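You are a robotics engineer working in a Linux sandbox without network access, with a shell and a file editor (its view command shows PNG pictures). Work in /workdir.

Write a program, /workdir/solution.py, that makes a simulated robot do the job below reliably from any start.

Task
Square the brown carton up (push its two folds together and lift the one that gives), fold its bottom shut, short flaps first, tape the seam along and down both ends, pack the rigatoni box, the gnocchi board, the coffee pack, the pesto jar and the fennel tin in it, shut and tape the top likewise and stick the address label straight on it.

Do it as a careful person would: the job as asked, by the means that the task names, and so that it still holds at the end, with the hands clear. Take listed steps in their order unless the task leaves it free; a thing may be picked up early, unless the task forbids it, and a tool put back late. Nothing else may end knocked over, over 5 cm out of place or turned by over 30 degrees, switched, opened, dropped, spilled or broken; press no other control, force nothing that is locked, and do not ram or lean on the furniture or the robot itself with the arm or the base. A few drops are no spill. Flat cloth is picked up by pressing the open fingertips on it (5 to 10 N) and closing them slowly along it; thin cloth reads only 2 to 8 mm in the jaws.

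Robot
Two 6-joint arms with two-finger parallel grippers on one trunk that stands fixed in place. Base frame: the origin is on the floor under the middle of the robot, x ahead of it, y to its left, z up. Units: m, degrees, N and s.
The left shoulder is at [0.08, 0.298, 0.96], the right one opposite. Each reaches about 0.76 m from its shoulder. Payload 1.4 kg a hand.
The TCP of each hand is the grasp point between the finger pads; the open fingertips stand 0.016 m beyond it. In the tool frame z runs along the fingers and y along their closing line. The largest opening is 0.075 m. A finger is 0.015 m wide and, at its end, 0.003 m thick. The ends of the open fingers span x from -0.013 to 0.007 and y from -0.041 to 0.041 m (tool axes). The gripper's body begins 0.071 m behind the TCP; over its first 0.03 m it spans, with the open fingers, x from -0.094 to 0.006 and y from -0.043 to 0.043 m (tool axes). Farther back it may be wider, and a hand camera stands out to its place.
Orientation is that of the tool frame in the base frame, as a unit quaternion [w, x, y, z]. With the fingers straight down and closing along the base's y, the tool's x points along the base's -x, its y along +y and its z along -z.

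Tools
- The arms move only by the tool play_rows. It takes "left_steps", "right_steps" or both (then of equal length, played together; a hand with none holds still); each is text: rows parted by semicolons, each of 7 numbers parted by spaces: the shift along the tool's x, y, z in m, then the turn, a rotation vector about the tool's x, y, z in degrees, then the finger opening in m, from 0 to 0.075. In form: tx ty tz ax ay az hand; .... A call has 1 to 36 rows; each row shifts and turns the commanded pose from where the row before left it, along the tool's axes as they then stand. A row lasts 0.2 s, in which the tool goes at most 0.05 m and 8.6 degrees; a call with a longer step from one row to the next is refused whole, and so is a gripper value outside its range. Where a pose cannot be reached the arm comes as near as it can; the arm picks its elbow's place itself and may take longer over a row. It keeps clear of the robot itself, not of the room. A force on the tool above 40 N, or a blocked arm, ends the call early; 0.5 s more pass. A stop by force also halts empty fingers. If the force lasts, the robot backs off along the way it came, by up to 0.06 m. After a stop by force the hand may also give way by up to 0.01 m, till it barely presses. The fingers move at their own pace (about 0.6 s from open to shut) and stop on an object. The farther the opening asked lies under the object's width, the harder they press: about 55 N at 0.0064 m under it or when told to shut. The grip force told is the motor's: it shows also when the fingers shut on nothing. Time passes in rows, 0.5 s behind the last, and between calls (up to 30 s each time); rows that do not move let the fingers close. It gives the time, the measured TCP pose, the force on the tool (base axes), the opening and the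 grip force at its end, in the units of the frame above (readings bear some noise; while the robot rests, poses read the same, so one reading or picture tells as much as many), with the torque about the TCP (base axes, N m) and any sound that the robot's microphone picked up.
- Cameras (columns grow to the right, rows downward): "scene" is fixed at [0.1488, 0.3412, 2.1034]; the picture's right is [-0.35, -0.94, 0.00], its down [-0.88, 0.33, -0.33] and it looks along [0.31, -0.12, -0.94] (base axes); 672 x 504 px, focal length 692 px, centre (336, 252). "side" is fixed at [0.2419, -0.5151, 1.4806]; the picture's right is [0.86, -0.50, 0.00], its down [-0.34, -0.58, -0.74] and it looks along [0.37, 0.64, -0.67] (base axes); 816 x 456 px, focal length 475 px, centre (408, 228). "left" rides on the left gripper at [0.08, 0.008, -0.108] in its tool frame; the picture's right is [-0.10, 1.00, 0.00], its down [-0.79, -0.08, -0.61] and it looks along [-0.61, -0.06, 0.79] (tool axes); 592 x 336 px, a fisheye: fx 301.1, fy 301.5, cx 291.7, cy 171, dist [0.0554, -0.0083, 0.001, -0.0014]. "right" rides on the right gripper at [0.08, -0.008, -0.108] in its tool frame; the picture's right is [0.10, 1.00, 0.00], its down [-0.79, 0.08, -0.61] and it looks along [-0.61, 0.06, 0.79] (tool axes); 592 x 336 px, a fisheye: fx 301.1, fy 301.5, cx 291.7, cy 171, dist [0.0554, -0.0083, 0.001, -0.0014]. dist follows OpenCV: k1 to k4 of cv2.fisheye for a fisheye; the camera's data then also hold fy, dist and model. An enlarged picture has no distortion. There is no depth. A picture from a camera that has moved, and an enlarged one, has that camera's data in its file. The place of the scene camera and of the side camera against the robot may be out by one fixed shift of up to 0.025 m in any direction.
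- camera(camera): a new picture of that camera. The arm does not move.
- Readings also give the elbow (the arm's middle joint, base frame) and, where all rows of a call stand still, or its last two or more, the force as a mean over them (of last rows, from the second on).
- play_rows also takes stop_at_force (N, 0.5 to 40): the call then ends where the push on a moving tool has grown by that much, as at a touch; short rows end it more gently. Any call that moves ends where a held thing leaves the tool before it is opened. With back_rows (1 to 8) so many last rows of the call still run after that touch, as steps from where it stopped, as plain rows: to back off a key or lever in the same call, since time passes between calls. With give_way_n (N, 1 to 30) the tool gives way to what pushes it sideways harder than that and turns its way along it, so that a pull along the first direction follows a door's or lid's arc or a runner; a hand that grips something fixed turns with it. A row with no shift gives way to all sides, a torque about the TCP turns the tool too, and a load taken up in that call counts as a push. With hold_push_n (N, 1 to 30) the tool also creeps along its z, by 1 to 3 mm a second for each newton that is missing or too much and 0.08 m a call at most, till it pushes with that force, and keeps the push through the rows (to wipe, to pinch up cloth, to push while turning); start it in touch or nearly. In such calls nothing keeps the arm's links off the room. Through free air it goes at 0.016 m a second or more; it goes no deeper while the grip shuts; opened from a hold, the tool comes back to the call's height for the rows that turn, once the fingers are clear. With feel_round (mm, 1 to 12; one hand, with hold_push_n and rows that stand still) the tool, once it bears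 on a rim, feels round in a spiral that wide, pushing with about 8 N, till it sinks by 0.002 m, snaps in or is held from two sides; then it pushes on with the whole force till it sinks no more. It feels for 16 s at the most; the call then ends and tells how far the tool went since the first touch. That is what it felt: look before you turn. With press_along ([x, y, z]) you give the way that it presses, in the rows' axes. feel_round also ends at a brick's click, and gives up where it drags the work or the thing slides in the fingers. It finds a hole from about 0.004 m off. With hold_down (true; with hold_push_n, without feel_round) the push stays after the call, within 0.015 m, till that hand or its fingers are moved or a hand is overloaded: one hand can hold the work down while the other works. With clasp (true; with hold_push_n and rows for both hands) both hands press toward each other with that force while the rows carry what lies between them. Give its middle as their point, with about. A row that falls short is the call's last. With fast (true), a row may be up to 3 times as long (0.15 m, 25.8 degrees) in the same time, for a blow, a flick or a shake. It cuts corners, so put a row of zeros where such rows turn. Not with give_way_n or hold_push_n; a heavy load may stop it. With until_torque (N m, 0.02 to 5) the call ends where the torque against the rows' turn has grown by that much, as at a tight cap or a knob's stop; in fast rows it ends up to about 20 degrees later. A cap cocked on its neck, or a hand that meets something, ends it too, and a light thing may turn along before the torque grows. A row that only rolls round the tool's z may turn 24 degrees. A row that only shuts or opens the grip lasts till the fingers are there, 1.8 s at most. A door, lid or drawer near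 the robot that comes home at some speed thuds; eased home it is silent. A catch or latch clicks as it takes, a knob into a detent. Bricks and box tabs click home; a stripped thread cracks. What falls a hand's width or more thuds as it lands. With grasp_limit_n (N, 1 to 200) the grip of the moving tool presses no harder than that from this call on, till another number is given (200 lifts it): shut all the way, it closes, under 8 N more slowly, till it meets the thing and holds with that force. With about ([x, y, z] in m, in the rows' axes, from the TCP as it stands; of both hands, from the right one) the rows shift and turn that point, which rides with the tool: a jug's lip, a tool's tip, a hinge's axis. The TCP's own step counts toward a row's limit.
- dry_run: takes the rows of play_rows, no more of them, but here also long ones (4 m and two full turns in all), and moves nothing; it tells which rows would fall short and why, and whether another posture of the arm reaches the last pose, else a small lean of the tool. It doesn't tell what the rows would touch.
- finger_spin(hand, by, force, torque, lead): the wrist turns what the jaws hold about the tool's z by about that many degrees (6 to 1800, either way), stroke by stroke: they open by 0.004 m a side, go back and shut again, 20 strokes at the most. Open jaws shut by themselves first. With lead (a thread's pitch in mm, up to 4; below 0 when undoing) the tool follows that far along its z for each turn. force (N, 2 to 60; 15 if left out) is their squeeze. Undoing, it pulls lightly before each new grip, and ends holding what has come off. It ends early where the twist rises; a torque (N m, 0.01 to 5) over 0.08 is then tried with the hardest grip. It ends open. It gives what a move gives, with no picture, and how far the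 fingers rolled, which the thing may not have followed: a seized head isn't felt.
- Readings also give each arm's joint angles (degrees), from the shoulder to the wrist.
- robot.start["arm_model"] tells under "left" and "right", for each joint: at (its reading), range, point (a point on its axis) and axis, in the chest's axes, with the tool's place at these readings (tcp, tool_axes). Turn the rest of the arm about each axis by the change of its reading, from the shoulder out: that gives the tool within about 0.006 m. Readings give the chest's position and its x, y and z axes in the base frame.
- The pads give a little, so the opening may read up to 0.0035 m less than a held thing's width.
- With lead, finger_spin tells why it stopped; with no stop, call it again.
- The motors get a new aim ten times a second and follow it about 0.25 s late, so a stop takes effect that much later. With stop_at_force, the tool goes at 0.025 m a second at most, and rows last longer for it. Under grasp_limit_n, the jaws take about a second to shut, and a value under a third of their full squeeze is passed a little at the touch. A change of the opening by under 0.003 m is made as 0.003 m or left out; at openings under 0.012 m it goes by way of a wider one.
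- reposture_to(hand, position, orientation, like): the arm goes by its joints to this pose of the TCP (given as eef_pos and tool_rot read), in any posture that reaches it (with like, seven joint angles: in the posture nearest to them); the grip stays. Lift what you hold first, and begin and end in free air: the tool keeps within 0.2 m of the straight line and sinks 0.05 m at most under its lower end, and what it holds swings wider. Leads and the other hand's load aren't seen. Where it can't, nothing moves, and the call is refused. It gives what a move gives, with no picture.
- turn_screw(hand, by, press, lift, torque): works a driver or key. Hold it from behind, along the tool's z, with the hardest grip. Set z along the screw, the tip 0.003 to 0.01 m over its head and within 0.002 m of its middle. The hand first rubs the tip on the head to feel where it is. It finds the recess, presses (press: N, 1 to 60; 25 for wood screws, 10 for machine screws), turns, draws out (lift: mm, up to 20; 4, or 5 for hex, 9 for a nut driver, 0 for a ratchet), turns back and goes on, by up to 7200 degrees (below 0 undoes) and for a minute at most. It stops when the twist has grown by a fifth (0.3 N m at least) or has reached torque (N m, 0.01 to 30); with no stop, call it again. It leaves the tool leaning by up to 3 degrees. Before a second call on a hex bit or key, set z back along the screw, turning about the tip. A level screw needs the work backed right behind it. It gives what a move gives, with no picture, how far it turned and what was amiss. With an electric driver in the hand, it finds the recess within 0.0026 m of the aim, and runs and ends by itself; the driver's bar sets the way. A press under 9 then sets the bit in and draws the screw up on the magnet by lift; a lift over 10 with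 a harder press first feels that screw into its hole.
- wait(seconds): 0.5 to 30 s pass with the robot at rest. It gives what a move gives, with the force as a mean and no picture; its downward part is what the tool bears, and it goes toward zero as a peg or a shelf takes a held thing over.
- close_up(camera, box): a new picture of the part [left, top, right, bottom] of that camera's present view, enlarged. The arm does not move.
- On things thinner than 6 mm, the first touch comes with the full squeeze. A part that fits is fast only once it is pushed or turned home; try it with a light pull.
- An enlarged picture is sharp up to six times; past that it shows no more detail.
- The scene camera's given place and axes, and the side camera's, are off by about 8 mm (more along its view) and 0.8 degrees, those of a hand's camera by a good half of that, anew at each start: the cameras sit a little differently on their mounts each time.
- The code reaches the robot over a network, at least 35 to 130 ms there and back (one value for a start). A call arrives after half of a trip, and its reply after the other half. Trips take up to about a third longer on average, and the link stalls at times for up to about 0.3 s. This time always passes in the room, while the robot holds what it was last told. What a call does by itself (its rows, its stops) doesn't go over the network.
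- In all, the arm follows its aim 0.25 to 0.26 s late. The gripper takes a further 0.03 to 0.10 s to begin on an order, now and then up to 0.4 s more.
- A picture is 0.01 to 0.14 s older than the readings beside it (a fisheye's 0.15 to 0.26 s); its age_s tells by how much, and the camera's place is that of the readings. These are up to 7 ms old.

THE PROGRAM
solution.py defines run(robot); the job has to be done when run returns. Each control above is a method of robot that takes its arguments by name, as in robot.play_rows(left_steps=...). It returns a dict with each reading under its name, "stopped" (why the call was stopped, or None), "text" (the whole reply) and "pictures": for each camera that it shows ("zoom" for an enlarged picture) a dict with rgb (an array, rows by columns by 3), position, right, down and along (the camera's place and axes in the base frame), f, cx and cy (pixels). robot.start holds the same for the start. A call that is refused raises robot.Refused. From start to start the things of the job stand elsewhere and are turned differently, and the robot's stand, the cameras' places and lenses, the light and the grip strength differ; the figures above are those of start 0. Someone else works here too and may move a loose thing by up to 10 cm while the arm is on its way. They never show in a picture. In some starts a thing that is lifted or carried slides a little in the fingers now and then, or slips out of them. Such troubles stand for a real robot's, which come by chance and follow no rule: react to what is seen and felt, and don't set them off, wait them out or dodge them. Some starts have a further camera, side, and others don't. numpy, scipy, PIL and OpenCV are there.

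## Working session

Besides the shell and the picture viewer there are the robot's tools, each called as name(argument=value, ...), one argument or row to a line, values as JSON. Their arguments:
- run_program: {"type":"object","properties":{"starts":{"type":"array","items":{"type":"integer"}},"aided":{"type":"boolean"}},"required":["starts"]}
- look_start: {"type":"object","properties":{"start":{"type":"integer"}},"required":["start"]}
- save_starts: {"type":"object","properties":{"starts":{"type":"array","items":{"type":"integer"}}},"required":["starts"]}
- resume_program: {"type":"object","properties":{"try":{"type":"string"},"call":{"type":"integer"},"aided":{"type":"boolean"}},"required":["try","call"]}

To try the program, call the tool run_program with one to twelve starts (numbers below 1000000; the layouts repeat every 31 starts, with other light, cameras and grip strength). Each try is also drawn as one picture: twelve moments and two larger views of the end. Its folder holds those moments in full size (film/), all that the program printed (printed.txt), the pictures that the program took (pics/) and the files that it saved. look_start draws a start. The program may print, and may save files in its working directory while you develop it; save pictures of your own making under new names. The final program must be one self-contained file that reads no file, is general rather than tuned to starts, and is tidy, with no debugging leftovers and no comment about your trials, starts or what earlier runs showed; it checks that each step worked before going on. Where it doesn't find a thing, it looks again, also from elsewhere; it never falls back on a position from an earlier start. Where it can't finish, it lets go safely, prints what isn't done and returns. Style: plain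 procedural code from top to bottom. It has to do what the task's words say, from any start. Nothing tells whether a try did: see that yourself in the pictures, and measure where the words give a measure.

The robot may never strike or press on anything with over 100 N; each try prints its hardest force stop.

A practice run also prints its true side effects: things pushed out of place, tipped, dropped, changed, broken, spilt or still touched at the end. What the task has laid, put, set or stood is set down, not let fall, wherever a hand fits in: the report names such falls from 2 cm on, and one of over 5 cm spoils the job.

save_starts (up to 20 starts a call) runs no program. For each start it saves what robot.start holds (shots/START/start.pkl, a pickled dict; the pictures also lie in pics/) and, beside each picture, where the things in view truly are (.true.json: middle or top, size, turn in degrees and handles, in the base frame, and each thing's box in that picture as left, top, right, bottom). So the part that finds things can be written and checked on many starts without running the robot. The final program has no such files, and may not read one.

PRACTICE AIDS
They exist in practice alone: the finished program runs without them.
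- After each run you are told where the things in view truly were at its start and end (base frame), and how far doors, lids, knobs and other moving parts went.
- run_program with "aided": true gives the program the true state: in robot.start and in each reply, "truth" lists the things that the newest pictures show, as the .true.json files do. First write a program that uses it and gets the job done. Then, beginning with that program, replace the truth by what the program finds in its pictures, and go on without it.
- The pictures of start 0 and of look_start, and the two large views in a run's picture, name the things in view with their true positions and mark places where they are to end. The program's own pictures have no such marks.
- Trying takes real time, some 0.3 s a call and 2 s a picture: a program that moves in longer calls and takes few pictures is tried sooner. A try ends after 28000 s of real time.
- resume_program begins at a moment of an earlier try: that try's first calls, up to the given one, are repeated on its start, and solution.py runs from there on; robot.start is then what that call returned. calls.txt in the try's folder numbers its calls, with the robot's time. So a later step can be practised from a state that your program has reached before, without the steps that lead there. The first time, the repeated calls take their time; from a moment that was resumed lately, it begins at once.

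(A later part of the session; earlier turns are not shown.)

```bash
cd /workdir; cat parts.txt; wc -l $(cat parts.txt); ls; cat ed.py build.py f4.py
```

```text
kin.py mot.py see.py plan.py job.py pack.py
  100 kin.py
  211 mot.py
  395 see.py
  156 plan.py
  637 job.py
  352 pack.py
 1851 total
a1.py
a2.py
a3.py
ana.py
bak1
build.py
cal.pkl
cal.py
cal2.pkl
cal2.py
cal3.py
cal4.py
col.py
dev.py
dry.py
dry2.py
e1.py
e10.py
e11.py
e12.py
e13.py
e14.py
e15.py
e16.py
e17.py
e18.py
e19.py
e2.py
e20.py
e21.py
e22.py
e23.py
e24.py
e25.py
e3.py
e4.py
e5.py
e6.py
e7.py
e8.py
e8b.py
e8c.py
e9.py
ed.py
f1.py
f2.py
f3.py
f4.py
g1.py
g1d.py
gen.py
job.py
job_old.py
job_v2.py
job_v3.py
kin.py
lay.py
lg.sh
log.txt
mont.py
mot.py
pack.py
parts.txt
pics
plan.py
rs.sh
runs
see.py
sh.sh
shots
slot.py
solution.py
start0
t.py
tab.py
tcal.pkl
tcal.py
tp.py
tr.sh
util.py
v
vhov.py
vloc.py
vtape.py
x.py
def edit(f,pairs):
    s=open(f).read()
    for a,b in pairs:
        if isinstance(a,tuple):
            i=s.index(a[0]); j=s.index(a[1],i) if a[1] else len(s); s=s[:i]+b+s[j:]
        else:
            assert s.count(a)==1,(f,a,s.count(a)); s=s.replace(a,b)
    open(f,'w').write(s)
import sys,base64,zlib,pickle,os,glob
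# usage: build.py exp.py [run_start markname|call]...
parts=open('parts.txt').read().split()
s=''.join(open(f).read() for f in parts)+open('dev.py').read()
R={}
for run,at in zip(sys.argv[2::2],sys.argv[3::2]):
    d=glob.glob('runs/%03d_*'%int(run.split('_')[0]))
    d=[x for x in d if '_' not in run or x.endswith('start'+run.split('_')[1])][0]
    if at.isdigit():
        f=open(d+'/states.pkl','rb'); st=None
        while True:
            try: x=pickle.load(f)
            except EOFError: break
            if x[0]<=int(at): st=x
        b=pickle.dumps(st)
    else: b=open(d+'/mark_%s.pkl'%at,'rb').read()
    n=pickle.loads(b)[0]; t=[float(l.split()[1]) for l in open(d+'/calls.txt') if l.split() and l.split()[0]==str(n)]
    R[t[0] if t else 0]=base64.b64encode(zlib.compress(b)).decode(); print('resume',d,'at call',n,t)
s+='RESUME=%r\n'%R
s+=open('x.py').read()+open(sys.argv[1]).read()
compile(s,'solution.py','exec'); open('solution.py','w').write(s)
def main(robot):
    PEEK[0]=("hang","hooked","pinch","taken","label0","label1","label2","label3","half","down")
    whole(robot)
```

```bash
cd /workdir; cat mot.py
```

```text
STIFFNESS = vec(380, 430, 230, 23, 13, 11)
TIP = vec(-0.003, 0.0, 0.016)
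ZERO = np.zeros(3)
Way = namedtuple("Way", "p R grip push", defaults=(None, ZERO))


class State:
    """What the program knows: the robot, its last reply and the commanded poses."""


class Stopped(Exception):
    """A move did not get through."""


class Unfinished(Exception):
    """A step of the job cannot be done."""


S = State()


def read_pose(hand):
    w = S.last[hand + "_tool_rot"]
    return vec(*S.last[hand + "_eef_pos"]), Rot.from_quat([w[1], w[2], w[3], w[0]]).as_matrix()


def offset_pose(hand, p, R, offsets):
    """The pose that the tool has when the joints stand so many degrees further."""
    q = solve_arm(hand, p, R)[0]
    p0, R0 = arm_points(hand, q)[4:]
    p1, R1 = arm_points(hand, q + offsets)[4:]
    return p + p1 - p0, R1 @ R0.T @ R


def true_pose(hand, p, R, errors):
    """Where the tool is when it reads so. The errors begin with six of the joints and three of the arm's place."""
    p, R = offset_pose(hand, p, R, errors[:6])
    return p + errors[6:9], R


def pose(hand):
    return true_pose(hand, *read_pose(hand), S.errors[hand])


def width(hand):
    return S.last[hand + "_grip_width"]


def call(tool, **args):
    reply = getattr(S.robot, tool)(**args)
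    if "left_eef_pos" in reply:
        S.last = reply
    S.snapped |= any("heard" in line and "snap" in line for line in reply["text"].splitlines())
    return reply


def begin(robot):
    S.robot, S.last = robot, robot.start
    S.errors = {"left": np.zeros(15), "right": np.zeros(15), "scene": np.zeros(6)}
    S.white, S.adrift, S.sources, S.snapped = {}, set(), {}, False
    S.load = {h: (0.0, ZERO) for h in SIDE}
    S.point, S.into = {h: TIP for h in SIDE}, ZERO
    S.first = {h: read_pose(h) for h in SIDE}
    S.sent = dict(S.first)
    S.goods, S.packed, S.label, S.gun, S.around, S.doubted = {}, [], None, None, [], ZERO
    S.cmd = {h: Way(*pose(h), 0.075) for h in SIDE}


def tool(azimuth, tilt=0.0, roll=0.0):
    """Tool axes: fingers down, leant by tilt so that they point along the azimuth, rolled about themselves."""
    return rz(azimuth) @ ry(-tilt) @ DOWN @ rz(roll)


def tip(p, R, grip=None, push=ZERO):
    """The waypoint that puts the middle between the fingertips at p."""
    return Way(p - R @ TIP, R, grip, push)


def blend(a, b, t):
    return Way(a.p + t * (b.p - a.p), a.R @ turn(t * turn_of(a.R.T @ b.R)), b.grip, a.push + t * (b.push - a.push))


def eased(hand, p, R, spare=3.0):
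    """The pose, turned about the working point or drawn in as little as keeps the joints off their ends."""
    point = p + R @ S.point[hand]
    for _ in range(40):
        q = solve_arm(hand, point - R @ S.point[hand], R)[0]
        allowed = np.clip(q, LIMITS[:, 0] + spare, LIMITS[:, 1] - spare)
        shoulder, _, pitch, _, _, R = arm_points(hand, allowed)
        if q[2] < 28:
            axis = np.cross(pitch - point, shoulder - point)
            if np.linalg.norm(axis) > 0.04:
                R = turn(unit(axis)) @ R
            else:
                point = point + 0.002 * unit(shoulder - point)
        elif np.abs(q - allowed).max() < 1:
            break
    return point - R @ S.point[hand], R


def command(hand, way):
    """The pose to ask for, so that the soft joints come to rest at the waypoint under its push and the load."""
    bend = np.zeros(6)
    weight, centre = S.load[hand]
    if weight or way.push.any():
        q = solve_arm(hand, way.p, way.R)[0]
        near = [arm_points(hand, q + d)[4:] for d in np.vstack([np.zeros(6), 0.1 * np.eye(6)])]
        work = np.array([(p + R @ S.point[hand]) @ way.push + (p + R @ centre)[2] * weight for p, R in near])
        bend = np.degrees((work[1:] - work[0]) / np.radians(0.1) / STIFFNESS)
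    errors = S.errors[hand]
    return eased(hand, *offset_pose(hand, way.p - errors[6:9], way.R, bend - errors[:6]))


def play(paths, step=0.03, swing=7.0, rest=0, **options):
    """Takes each hand through its list of waypoints; the lists run in step."""
    rows = {h: [] for h in paths}
    at = {h: S.cmd[h] for h in paths}
    sent = {h: S.sent[h] for h in paths}
    for k in range(max(len(w) for w in paths.values())):
        goal, n = {}, 1
        for h, ways in paths.items():
            g = Way(*ways[min(k, len(ways) - 1)])
            goal[h] = g._replace(grip=at[h].grip) if g.grip is None else g
            (p0, R0), sent[h] = sent[h], command(h, g)
            n = max(n, np.linalg.norm(sent[h][0] - p0) / step, np.linalg.norm(turn_of(R0.T @ sent[h][1])) / swing)
        n = int(np.ceil(n - 1e-6))
        for h in paths:
            rows[h] += [blend(at[h], goal[h], (i + 1) / n) for i in range(n)]
        at = goal
    for h in rows:
        rows[h] += [rows[h][-1]] * rest
    for k in range(0, len(rows[h]), 36):
        for h in rows:
            text = []
            for way in rows[h][k:k + 36]:
                (p0, R0), (p1, R1) = S.sent[h], command(h, way)
                shift, spin = R0.T @ (p1 - p0), turn_of(R0.T @ R1)
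                part = 1 / max(1.0, np.linalg.norm(shift) / 0.049, np.linalg.norm(spin) / 8.5)
                text.append("%.5f %.5f %.5f %.3f %.3f %.3f %.4f" % (*(part * shift), *(part * spin), way.grip))
                S.sent[h], S.cmd[h] = (p0 + R0 @ (part * shift), R0 @ turn(part * spin)), way
            options[h + "_steps"] = ";".join(text)
        reply = call("play_rows", **options)
        if reply["stopped"] or "out of reach" in reply["text"]:
            for h in rows:
                S.sent[h], S.cmd[h] = read_pose(h), Way(*pose(h), S.cmd[h].grip)
            S.adrift |= set(rows)
            raise Stopped(reply["stopped"] or "out of reach")


def contact(hand, way=None):
    """Where the hand's working point is, or would be at a waypoint."""
    p, R = pose(hand) if way is None else way[:2]
    return p + R @ S.point[hand]


def effort(hand):
    """The force that the working point exerts, judged by how far it lags behind its waypoint."""
    way = S.cmd[hand]
    q = solve_arm(hand, way.p, way.R)[0]
    near = np.array([contact(hand, arm_points(hand, q + d)[4:]) for d in np.vstack([np.zeros(6), 0.1 * np.eye(6)])])
    lever = (near[1:] - near[0]) / np.radians(0.1)
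    softness = lever.T @ (lever / STIFFNESS[:, None]) + 0.0006 * np.eye(3)
    return way.push + np.linalg.solve(softness, contact(hand, way) - contact(hand))


def guide(hand, ways, most=3.0, **options):
    """Like play for one hand, but makes up for what holds it back. Along its push the hand follows the surface."""
    for way in ways:
        into, drag = unit(way.push), effort(hand)
        for normal in (S.into, into):
            drag = drag - normal * (normal @ drag)
        drag *= min(1.0, most / (np.linalg.norm(drag) + 1e-9))
        depth = np.clip(into @ (contact(hand) - contact(hand, way)), -0.012, 0.012) if S.into @ into > 0.9 else 0.0
        S.into = into
        play({hand: [way._replace(p=way.p + depth * into, push=way.push + drag)]}, **options)


def raised(way, by, grip=None):
    return Way(way.p + by * Z, way.R, grip)


def drawn_back(way, by):
    return Way(way.p - by * way.R @ Z, way.R, way.grip)


def joint_path(hand, *postures):
    """Waypoints along which the joints turn evenly from one posture to the next."""
    postures = [solve_arm(hand, *S.cmd[hand][:2])[0], *postures]
    return [Way(*arm_points(hand, a + t * (b - a))[4:], 0.075)
            for a, b in zip(postures, postures[1:]) for t in np.linspace(0.25, 1, 4)]


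def swing_path(hand, goal, n=6):
    """Waypoints along which the joints turn evenly, while the hand's working point rises early or sinks late."""
    start = S.cmd[hand]
    q0, q1 = (solve_arm(hand, *eased(hand, *way[:2]))[0] for way in (start, goal))
    a, b = contact(hand, start), contact(hand, goal)
    turns = [arm_points(hand, q0 + (q1 - q0) * k / n)[5] for k in range(1, n)]
    points = [a + t * (b - a) + t * (1 - t) * abs(b[2] - a[2]) * Z for t in np.arange(1, n) / n]
    return [Way(point - R @ S.point[hand], R, goal.grip) for point, R in zip(points, turns)] + [goal]


def travel(goals, rest=0):
    """Takes the hands through free air. One that was stopped on an earlier move is given its place afresh."""
    play({h: swing_path(h, way) for h, way in goals.items()}, step=0.035, rest=rest)
    for hand in S.adrift & set(goals):
        x, y, z, w = Rot.from_matrix(S.sent[hand][1]).as_quat().tolist()
        call("reposture_to", hand=hand, position=S.sent[hand][0].tolist(), orientation=[w, x, y, z])
        S.adrift.remove(hand)
```

```bash
cd /workdir; cat plan.py; cat job.py | sed -n 1,330p
```

```text
CAMERA = vec(0.08, 0, -0.108)
REST = vec(8, -55, 130, 75, 90, 0)
ROLLER, HUB, HANDLE, GUN_MASS = 0.012, vec(-0.099, 0.06, 0), vec(-0.193, 0.036, -0.003), vec(-0.113, 0.045, 0)


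def block(middle, yaw, length, breadth, top, bottom=TABLE):
    return vec(middle[0], middle[1], (top + bottom) / 2), rz(yaw), vec(length, breadth, top - bottom) / 2


STAND = block((0, 0), 0, 0.316, 0.86, 0.893, 0.82)


def loose_blocks(without=None):
    """The goods on the table, the label's feeder and the tape gun."""
    blocks = [block(at.p, at.yaw, GOODS[name].size[0], GOODS[name].size[-1], at.p[2])
              for name, at in S.goods.items() if name != without]
    if S.label:
        blocks.append(block(S.label.p + 0.026 * rz(S.label.yaw) @ X, S.label.yaw, 0.15, 0.14, 0.82))
    if S.gun:
        G = rz(S.gun.yaw)
        blocks += [block(S.gun.p, S.gun.yaw, 0.11, 0.11, 0.8), block(S.gun.p + G @ vec(-0.04, -0.035, 0), S.gun.yaw, 0.32, 0.06, 0.8)]
    return blocks


def room_blocks():
    """The table, the robot's stand, and all that lies to the left of the goods or behind them."""
    return [block((0.5, 0), 0, 3, 3, TABLE, 0), STAND,
            block((0.5, S.bounds[1] + 0.5), 0, 3, 1, 2), block((S.bounds[0] + 0.5, 0.5), 0, 1, 1.2, 1.0)]


def carton_block(box):
    return block(box.c, heading(box.F), 2 * HALF_WIDE + 0.01, 2 * HALF_LONG + 0.01, box.c[2] + FLAP * cos(min(box.upper)))


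def gaps(points, blocks):
    """How far each point is from the nearest block."""
    middle, F, half = (np.array(part) for part in zip(*blocks))
    d = np.abs(np.einsum("...mj,mjk->...mk", points[..., None, :] - middle, F)) - half
    return (np.linalg.norm(np.maximum(d, 0), axis=-1) + np.minimum(d.max(-1), 0)).min(-1)


def to_spare(hand, way):
    """How many degrees the joints have left at a waypoint; below 0, it is out of reach."""
    errors = S.errors[hand]
    q, spare = solve_arm(hand, way.p - errors[6:9], way.R)
    return min(spare + 3, (q - errors[:6] - LIMITS[:, 0]).min(), (LIMITS[:, 1] - q + errors[:6]).min(), q[2] - 24 + min(spare, 0))


def strain(pairs, blocks=()):
    """How many degrees the joints lack for these waypoints of the hands, plus the millimetres that they lack in room."""
    return sum(max(0, 3 - to_spare(h, way)) + 1000 * max(0, 0.028 - leeway(h, way, [STAND]))
               + (1000 * max(0, 0.012 - leeway(h, way, blocks)) if blocks else 0) for pair in pairs for h, way in pair.items())


def cheapest(options, extra):
    """Of pairs of a cost and a choice, the one that costs least when the extra cost of its choice is added."""
    best = (np.inf, None)
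    for cost, choice in sorted(options, key=lambda option: option[0]):
        if cost < best[0]:
            best = min(best, (cost + extra(choice), choice), key=lambda option: option[0])
    return best


def arm_balls(hand, way):
    """The arm from its elbow on, as middles and radii."""
    q = solve_arm(hand, way.p, way.R)[0]
    shoulder, elbow, pitch, wrist, _, _ = arm_points(hand, q)
    half = (0.075 if way.grip is None else way.grip) / 2
    fingers = [(x, s * y, z, r) for s in (1, -1) for x, y, z, r in
               ((0.003, half + 0.001, 0.012, 0.003), (-0.009, half + 0.001, 0.012, 0.003), (-0.004, half + 0.006, -0.015, 0.007),
                (-0.03, half + 0.006, -0.015, 0.007), (-0.012, half + 0.022, -0.058, 0.009), (-0.07, half + 0.022, -0.058, 0.009),
                (-0.005, 0.035, -0.083, 0.012), (-0.083, 0.035, -0.083, 0.012))]
    own = np.array(fingers + [(-0.044, 0, -0.125, 0.032), (-0.044, 0, -0.166, 0.035), (*CAMERA, 0.022)])
    motor = wrist + 0.065 * unit(np.cross(np.cross(Z, pitch - shoulder), pitch - wrist))
    points = np.vstack([way.p + own[:, :3] @ way.R.T, motor, np.linspace(pitch, elbow, 5)])
    return points, np.r_[own[:, 3], 0.03, [0.042] * 5]


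def leeway(hand, way, blocks):
    """The room between the arm and the blocks."""
    points, radii = arm_balls(hand, way)
    return (gaps(points, blocks) - radii).min()


def look_at(hand, target, distance, azimuths, blocks=()):
    """Takes a picture of the target with the hand's camera, from as steeply above as the arm allows."""
    blocks, now = [*blocks, *room_blocks(), *loose_blocks()], solve_arm(hand, *S.cmd[hand][:2])[0]

    def view(azimuth, tilt):
        R = tool(azimuth, tilt - 17)
        way = Way(target - distance * tool(azimuth, tilt) @ Z - R @ CAMERA, R, 0.075)
        swing = np.abs(solve_arm(hand, way.p, R)[0] - now).max()
        return tilt + 0.1 * swing + 9999 * max(0, 0.025 - leeway(hand, way, blocks)) + 50 * strain([{hand: way}]), way

    travel({hand: min((view(a, t) for a in azimuths for t in range(0, 61, 10)), key=lambda v: v[0])[1]}, rest=1)
    return snap(hand)


def free_spot(ideal, work, yaws=(0,), extra=lambda box: 0):
    """The carton as near to the ideal as it stands well on the table, is clear of other things, and lets the hands work."""
    shifts, options = np.arange(-0.18, 0.181, 0.01), []
    moves = np.stack(np.meshgrid(shifts, shifts, [0.0]), -1).reshape(-1, 3)
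    for yaw in yaws:
        box = moved(ideal, (0, 0, yaw))
        rim = np.array([on(box, a * HALF_WIDE, b * HALF_LONG, up) for a in (-1, -0.5, 0, 0.5, 1) for b in np.linspace(-1, 1, 7)
                        for up in (-WALL, -0.04, 0.02, FLAP)]) * vec(1, 1, 0) + (TABLE + 0.01) * Z
        gap = np.array([gaps(moves + point, loose_blocks()) for point in np.unique(rim.round(3), axis=0)]).min(0)
        short = np.maximum(S.edge + 0.09 - middle_of(box)[0], 0.19 - rim[:, 0].min()) - moves[:, 0]
        costs = np.linalg.norm(moves, axis=1) + 0.002 * abs(yaw) + 10 * np.maximum(0, 0.02 - gap) + 20 * np.maximum(0, short)
        options += [(costs[k], moved(box, moves[k])) for k in np.argsort(costs)[:250]]
    return cheapest(options, lambda box: 0.008 * (strain(work(box), loose_blocks()) + extra(box)))[1]


def watch(box):
    """Puts both hands up beside the carton, with their cameras on it."""
    middle = middle_of(box)
    travel({h: tip(vec(min(middle[0] - 0.07, 0.36), middle[1] + 0.21 * s, middle[2] + 0.17), tool(-65 * s, 28), 0.075)
            for h, s in SIDE.items()}, rest=1)


def carton_pictures(box):
    return [snap("scene", middle_of(box), 0.25), snap("left"), snap("right")]


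def go_to_rest(turn=0):
    rest = {h: Way(*arm_points(h, REST + vec(turn, 0, 0, 0, 0, 0))[4:], 0.075) for h in SIDE}
    away = {h: way for h, way in rest.items() if np.linalg.norm(way.p - S.cmd[h].p) > 0.001 or h in S.adrift}
    if away:
        travel(away)


def best_fit(pics, guesses, reach, turns=(0,)):
    """The best fit that begins at one of the guesses or, while none is good, within the reach of them."""
    steps = np.arange(-reach, reach + 0.01, 0.06)
    shifts = [(x, y, a) for a in turns for x in steps for y in steps] + [(0, 0, 20), (0, 0, -20)]
    fits = []
    for shift in sorted(shifts, key=lambda shift: np.linalg.norm(shift * vec(1, 1, 0.004))):
        fits += [fit_carton(pics, moved(box, shift)) for box in guesses]
        if max(fit.support for fit in fits) > 0.6:
            break
    return max(fits, key=lambda fit: fit.support)


def locate(*guesses):
    """Looks where the carton is and how it stands. If it isn't near a guess, looks for it with the arms out of the way."""
    for _ in range(2):
        watch(guesses[0])
        fit = best_fit(carton_pictures(guesses[0]), guesses, 0.06)
        if fit.support > 0.42:
            S.around = [carton_block(fit.box)]
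            return fit
        go_to_rest()
        guesses = [best_fit([snap("scene", middle_of(guesses[0]), 0.4)], guesses, 0.18, (0, 30, -30)).box]
    raise Unfinished("the carton is not to be seen as it should stand")


OTHER = {"left": "right", "right": "left"}
INNER_FINGER = TIP + 0.039 * Y


def need(result, what):
    if not result:
        raise Unfinished(what)
    return result


def both(pairs):
    return {h: [pair[h] for pair in pairs] for h in SIDE}


def put_back(hand):
    """Sets what the hand holds down where it was taken."""
    source, here = S.sources[hand], Way(*pose(hand), 0)
    if np.linalg.norm((source.p - here.p)[:2]) > 0.03:
        high = max(here.p[2] + 0.08, 1.0 if hand == "right" else 0.85)
        play({hand: [raised(here, high - here.p[2])]}, step=0.015)
        play({hand: swing_path(hand, raised(source, high - source.p[2]))}, step=0.02, swing=5)
    play({hand: [raised(source, 0.02)]}, step=0.02)
    play({hand: [source]}, step=0.008, rest=1)


def back_off():
    """Puts back what the hands hold, opens them and draws them back and up."""
    call("wait", seconds=1)
    for hand in SIDE:
        with suppress(Stopped):
            if hand in S.sources and width(hand) > 0.015:
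                put_back(hand)
        unload(hand)
        way = Way(*pose(hand), max(S.cmd[hand].grip, min(0.075, width(hand) + 0.015)))
        with suppress(Stopped):
            if np.linalg.norm(way.p - arm_points(hand, REST)[4]) > 0.1:
                play({hand: [S.cmd[hand]._replace(grip=way.grip)]}, rest=2)
                play({hand: [drawn_back(way, 0.04), raised(drawn_back(way, 0.07), max(0.02, 0.96 - way.p[2]))]}, step=0.015)


def unload(hand):
    S.point[hand], S.load[hand] = TIP, (0.0, ZERO)
    S.sources.pop(hand, None)


def tried(action, *args):
    """Runs an action; if a move of it is stopped, the hands back off."""
    try:
        action(*args)
        return True
    except Stopped as why:
        print("Stopped:", why)
        back_off()
        return False


def study_postures(hand, box, count=10):
    """Varied postures of one arm from which its camera sees most of the flat carton's outline."""
    random, s, middle = np.random.default_rng(4), SIDE[hand], middle_of(box)
    corners = middle + footprint((0.28, 0.41), heading(box.F))
    rim = np.array([np.linspace(a, b, 10) for a, b in zip(corners, np.roll(corners, 1, 0))])
    lens, (p0, R0), postures = S.robot.start["pictures"][hand], S.first[hand], []
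    for _ in range(20000):
        p = middle + vec(random.uniform(-0.15, 0.1), s * random.uniform(-0.05, 0.28), random.uniform(0.15, 0.3))
        R = (rz(bearing(p - vec(0.06, 0.3 * s, 0))) @ ry(-random.uniform(-15, 45)) @ rx(random.uniform(-45, 45))
             @ DOWN @ rz(random.uniform(-100, 100)))
        q, spare = solve_arm(hand, p, R)
        eye = p + R @ CAMERA
        if spare < 6 or not 0.26 < p[0] < 0.56 or eye[2] < 0.93 or eye[0] < 0.2 or max(p[1], eye[1]) > 0.34:
            continue
        u, v = (project(shifted(lens, eye, R @ R0.T), rim) - (lens["cx"], 0)).T
        seen = (np.abs(u) < 285) & (v > 5) & ((v < 140) | (v < 280) & ((np.abs(u) > v - 60) | (np.abs(u) < 60)))
        if (seen.sum(0) >= 3).sum() >= 3 and seen.sum() >= 22:
            postures.append(q)
        if len(postures) == count:
            break
    order = [REST]
    while postures:
        order.append(postures.pop(np.argmin([np.abs(q - order[-1]).max() for q in postures])))
    return order[1:]


def study_carton():
    """Finds the flat carton and learns from many views of it how far the arms and cameras are from their readings."""
    play({h: joint_path(h, REST) for h in SIDE}, step=0.04, rest=1)
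    for _ in range(3):
        S.overview = snap("scene")
        box = find_flat_carton(S.overview)
        if not box:
            continue
        pics, high = [snap("scene", middle_of(box))], vec(0, -10, -15, 0, 0, 0)
        for hand in SIDE:
            postures = need(study_postures(hand, box), "the flat carton is out of the hands' sight")
            play({hand: joint_path(hand, (REST + postures[0]) / 2 + high)}, step=0.045, swing=8)
            for q in postures:
                play({hand: joint_path(hand, q)}, step=0.045, swing=8, rest=2)
                pics.append(snap(hand))
            play({hand: joint_path(hand, (REST + q) / 2 + high, REST)}, step=0.045, swing=8)
        box, support = calibrate(pics, box)
        S.cmd = {h: Way(*true_pose(h, *S.sent[h], S.errors[h]), 0.075) for h in SIDE}
        again = fit_carton([snap("scene", middle_of(box))], box)
        if min(support.values()) > 0.45 and again.support > 0.4 and np.linalg.norm(again.box.c - box.c) < 0.004:
            return box
    raise Unfinished("the flat carton was not found")


def find_gun(close):
    """Finds the tape gun's hub and yaw; with close, or where the scene camera doesn't show it, by the right hand's camera."""
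    near = S.gun.p if S.gun else vec(S.edge + 0.25, -0.45, TABLE + 0.05)
    pic = snap("scene")
    for shift in (0, 0, 0.08, -0.08, 0, None):
        hub = find_hub(pic, near, 0.2)
        handle = find_handle(pic, hub.p)
        log('gun %.2f %.2f' % (hub.score, handle.score))
        if hub.score > 0.8:
            near = hub.p
        if hub.score > 0.9 and handle.score > 1.1 and not close:
            return Find(handle.p + rz(handle.yaw) @ vec(0.128, 0.024, 0), handle.yaw, handle.score)
        if shift is not None:
            pic, close = look_at("right", near + vec(-0.07, shift * (hub.score < 0.8) - 0.012, 0), 0.29, (-80, 100), S.around), False
    raise Unfinished("the tape gun was not found")


def on_table(P):
    """Where goods may lie: within the left arm's reach."""
    return np.hypot(P[..., 0] - 0.06, P[..., 1] - 0.3) < 0.77


def widen_bounds():
    """Where goods lie there is table, so the wall and whatever stands behind them are farther off."""
    for name, at in S.goods.items():
        S.bounds = np.maximum(S.bounds, (at.p + footprint(GOODS[name].size, at.yaw)).max(0)[:2] + 0.035)


def survey(box):
    """Notes where the table ends and where the other things lie."""
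    pic = snap("scene")
    S.edge = min(near_table_edge(pic), middle_of(box)[0] - 0.09)
    flat = [block(middle_of(box), heading(box.F), 0.28, 0.41, 1.0)]
    for name in GOODS:
        found = find_good(pic, name, (0.48, 0.15), (0.29, 0.4), allowed=lambda P: on_table(P) & (gaps(P, flat) > 0.015))
        if found.score > 1.0:
            S.goods[name] = found
    found = find_label(pic, (0.65, -0.3), (0.22, 0.22), LABEL_LEVEL)
    S.label = found if found.score > 1.2 else None
    S.bounds = vec(max(0.68, S.edge + 0.46), 0.44)
    widen_bounds()
    S.gun, S.roller = find_gun(False), -GUN_GRASP.T @ HANDLE


def at_left_fold(base, angle, newtons, off=0.0, up=0.0):
    """The shut left fingers on the table against the lower fold. The base is the middle of the wall that lies there."""
    down = min(newtons, ramp(angle, [10, 30, 45], [10, 2, 0]))
    return tip(on(base, 0, 0.127 + off, up + ramp(angle, [35, 60], [0.001, 0.006])),
               base.F @ rx(-ramp(angle, [65, 95], [17, 32])) @ DOWN, 0, base.F @ vec(0, -newtons, -down))


def toward_left_fold(base, angle):
    return base.F @ unit(vec(0, 0.24 + 0.17 * cos(angle), -0.17 * sin(angle)))


def at_right_fold(base, gap, angle, newtons, lift=0.005, off=0.0, down=0.0):
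    """One right fingertip in the crease of the fold that rises. While that lies flat, the other one reaches the table."""
    R = base.F @ ry(-min(12, angle / 5)) @ rx(25) @ DOWN
    fold = on(base, 0, -0.121 - 0.173 * cos(angle) - off, (gap + 0.006) * sin(25) + 0.173 * (sin(angle) - sin(2)) + lift)
    return tip(fold - (gap / 2 + 0.003) * R @ Y, R, gap, newtons * toward_left_fold(base, angle) - down * Z)


def round_right_fold(base, angle, newtons=0.0, down=0.0, off=0.0, back=0.0):
    """The open right fingers with the risen fold between their tips. Past square, the left one rests on top."""
    R, depth = base.F @ ry(-10) @ rx(30) @ DOWN, ramp(angle, [85, 97], [0.022, 0.032])
    finger = on(base, 0, -0.125 - 0.17 * cos(angle) + depth * cos(max(angle, 60)) / sin(max(angle, 60)) - off, 0.008 + 0.17 * sin(angle) - depth)
    return tip(finger + R @ vec(0, 0.0325, -back), R, 0.065, newtons * toward_left_fold(base, angle) - down * Z)


def base_of(box):
    F = rz(heading(box.F))
    return Box(middle_of(box) * vec(1, 1, 0) + TABLE * Z + 0.085 * cos(box.angle) * F @ Y, F)


def lying_on(base, angles):
    return [lying(on(base, 0, -0.085 * cos(angle), 0), heading(base.F), angle) for angle in angles]


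def break_creases(base, gap):
    """Pushes the two folds together and lifts the right one, till the walls have their first bend."""
    def move(lefts, rights, **options):
        play({"left": [at_left_fold(base, *at) for at in lefts], "right": [at_right_fold(base, gap, *at) for at in rights]}, **options)

    travel({"left": at_left_fold(base, 2, 0, 0.004, 0.1), "right": at_right_fold(base, gap, 2, 0, 0.1, 0.008)})
    move([(2, 0, 0.004, 0.004)], [(2, 0, 0.004, 0.008)], step=0.02, rest=1)
    play({"left": [at_left_fold(base, 2, 0, 0.002)._replace(push=-8 * Z)], "right": [at_right_fold(base, gap, 2, 0, 0, 0.006, 8)]}, step=0.008)
    move([(2, push) for push in (8, 14, 14, 20, 28)], [(2, 8, 0, 0, 8), (2, 14, 0, 0, 6), (2, 14, 0), (2, 20, 0.008), (4, 28, 0.008)], step=0.008, rest=1)
    arc = ((8, 28), (12, 24), (20, 19), (35, 15), (50, 11), (62, 9), (75, 8))
    move([(min(angle, 35), ramp(angle, [8, 20], [1, 0.8]) * push) for angle, push in arc], arc, step=0.012, rest=4)
    peek('eighty')
    if np.linalg.norm(contact("right") - contact("right", S.cmd["right"])) < 0.03:
        move([(35, 5), (35, 3), (35, 1), (30, 0, 0.008, 0.01)], [(60, 5), (45, 3), (30, 1), (20, 0, 0.005, 0.012)], step=0.02)
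    else:
        move([(35, 10)] * 3 + [(30, 0, 0.008, 0.01)], [(35, 10), (15, 10), (2, 10), (2, 0, 0.005, 0.012)], step=0.02)
    play({h: [raised(S.cmd[h], 0.13)] for h in SIDE})


def roomy_base(base, start):
    """Where the carton should slide to while its walls are swung, so that both arms have room."""
    def cost(slid):
        backing = at_left_fold(slid, 95, 0)
        return (strain([{"left": backing, "right": round_right_fold(slid, 138)}])
                + 500 * max(0, 0.04 - leeway("left", backing, loose_blocks())) + 40 * abs(slid.c[1] + 0.04))

    return min((base._replace(c=on(base, 0, -by, 0)) for by in np.arange(0, 0.01 + 0.15 * max(0, cos(start)), 0.01)), key=cost)


def swing_walls(base, start, end):
    """Swings the walls well past square, so that they spring back to about square, while the base slides to the end."""
    travel({"left": at_left_fold(base, start, 0, 0.03, 0.15), "right": raised(round_right_fold(base, start, 0, 0, 0.018, 0.05), 0.06, 0.065)})
    play({"left": [at_left_fold(base, start, 0, 0.012, 0.02), at_left_fold(base, start, 0, 0.004)],
          "right": [round_right_fold(base, start, 0, 0, 0.018, back) for back in (0.05, 0)]}, step=0.02)
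    peek('cage')
    arc = [(base._replace(c=base.c + ramp(t, [0.3, 0.8], [0, 1]) * (end.c - base.c)), ramp(t, [0, 1], [start, 92]), ramp(t, [0, 0.7], [2, 8]))
           for t in np.linspace(0, 1, 11)]
    play({"left": [at_left_fold(*at) for at in arc], "right": [round_right_fold(*at) for at in arc]}, step=0.012, rest=1)
    peek('ninety')
    base = end
    play({"left": [at_left_fold(base, 100, 4)], "right": [round_right_fold(base, 100, 6, 7)]}, step=0.008, rest=1)
    peek('hundred')
    last = S.cmd["left"]
    play({"left": [Way(drawn_back(last, by).p + 0.5 * by * base.F @ Y, last.R) for by in (0.01, 0.06, 0.15)],
          "right": [round_right_fold(base, angle, 3, 11) for angle in (102, 106, 112)]}, step=0.015)
    play({"right": [round_right_fold(base, angle, 1, ramp(angle, [112, 135], [12, 8])) for angle in (118, 126, 132, 139)]}, step=0.012, rest=1)
    peek('over')
    call("wait", seconds=5)
    play({"right": [round_right_fold(base, angle, 0, ramp(angle, [95, 130], [0, 5])) for angle in range(130, 79, -10)]
          + [round_right_fold(base, 80, 0, 0, 0.015, back) for back in (0, 0.07)]}, step=0.02)


def square_up(box):
    gaps_to_try = iter((0.0145, 0.0125, 0.017, 0.0145))
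    for _ in range(7):
        base = base_of(box)
        if box.angle < 10:
            tried(break_creases, base, need(next(gaps_to_try, 0), "the folds do not give"))
            fit = locate(*lying_on(base, (20, 2, 35)))
        else:
            end = roomy_base(base, box.angle)
            tried(swing_walls, base, box.angle, end)
            fit = locate(*lying_on(end, (88, 65, 45)), box)
        box = lying(middle_of(fit.box), heading(fit.box.F), max(2.0, fit.shape[0]))
        if 72 < box.angle < 108:
            return lying(middle_of(box), heading(box.F))
    raise Unfinished("the walls do not stay square")


def clasping(middle, yaw, pitches, half, newtons=0.0):
    """Both hands, with shut fingers against the short walls. The pitch is one for both, or one for each."""
    F = rz(yaw)
    return {h: tip(middle + F @ vec(0, s * half, 0), F @ ry(-pitch) @ rx(-s * 30) @ DOWN, 0, -s * newtons * F @ Y)
            for (h, s), pitch in zip(SIDE.items(), np.broadcast_to(pitches, 2))}


def easy_pitches(places, half, liked=35):
    """The pitch for each hand that suits it best at all these places, which are a middle and a yaw each."""
    return [cheapest([(0.05 * abs(pitch - liked), pitch) for pitch in range(10, 61, 10)],
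                     lambda pitch: strain([{h: clasping(p, yaw, pitch, half)[h]} for p, yaw in places], loose_blocks()))[1] for h in SIDE]


def over_clasp(point, yaw):
    return clasping(point + 0.1 * Z, yaw, easy_pitches([(point + 0.1 * Z, yaw)], 0.17), 0.17)


def clasp(point, yaw, pitches, newtons):
    travel(over_clasp(point, yaw))
    play(both([clasping(point, yaw, pitches, 0.145)]))
    play(both([clasping(point, yaw, pitches, 0.124), clasping(point, yaw, pitches, 0.124, newtons)]), step=0.007, rest=2)


def unclasp(point, yaw, pitches):
    play(both([clasping(point, yaw, pitches, 0.124), clasping(point, yaw, pitches, 0.15)]), step=0.012)
    play(both([over_clasp(point, yaw)]))


def shift_carton(box, goal):
    """Takes the carton between both hands to another place and turns it. Once it is packed, it slides there."""
    a, b = (middle_of(at) + 0.015 * Z for at in (box, goal))
    yaws, (newtons, lift) = (heading(box.F), heading(goal.F)), (11, 0) if S.packed else (7, 0.015)
    pitches = easy_pitches(list(zip((a, b), yaws)), 0.14)
    clasp(a, yaws[0], pitches, newtons)
    play(both([clasping(a + t * (b - a) + lift * Z, ramp(t, [0, 1], yaws), pitches, 0.124, newtons) for t in np.linspace(0, 1, 8)]),
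         step=0.012, swing=5)
    play(both([clasping(b - 0.002 * Z, yaws[1], pitches, 0.124, newtons)]), step=0.006, rest=1)
    peek('shifted')
    unclasp(b, yaws[1], pitches)


def holding(box):
    place = middle_of(box) + 0.015 * Z, heading(box.F)
    return [clasping(*place, easy_pitches([place], 0.14), 0.14)]


def bring_carton(box, goal):
    """Shifts the carton till it is seen at the goal."""
    for _ in range(3):
        if np.linalg.norm(box.c - goal.c) < 0.02 and abs(heading(box.F) - heading(goal.F)) < 5:
            break
        box = locate(*[goal] if tried(shift_carton, box, goal) else [box, goal]).box
    return box


def tipping(box, hold):
    return [clasping(on(box, hold[0], 0, hold[1]), heading(box.F), 62, 0.14)]


def tip_over(box, goal, hold):
    """Takes the carton by its short walls at the hold (across, up), turns it a quarter forward and sets it down."""
    a, b = (on(at, hold[0], 0, hold[1]) for at in (box, goal))
    yaws = heading(box.F), heading(goal.F)
    clasp(a, yaws[0], 62, 7)
    peek('clasp')
    high = max(a[2], b[2]) + 0.055
    path = [(0, min(high, a[2] + 0.06), 55), (0.6, high, 30), (1, high - 0.02, -5)]
    play(both([clasping(vec(*(a + t * (b - a))[:2], z), ramp(t, [0, 1], yaws), pitch, 0.124, 7) for t, z, pitch in path]),
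         step=0.015, swing=5, rest=2)
    peek('hang')
    play(both([clasping(b, yaws[1], -5, 0.124, 7)]), step=0.008, rest=2)
    unclasp(b, yaws[1], -5)


def stand_on_flaps(box):
```

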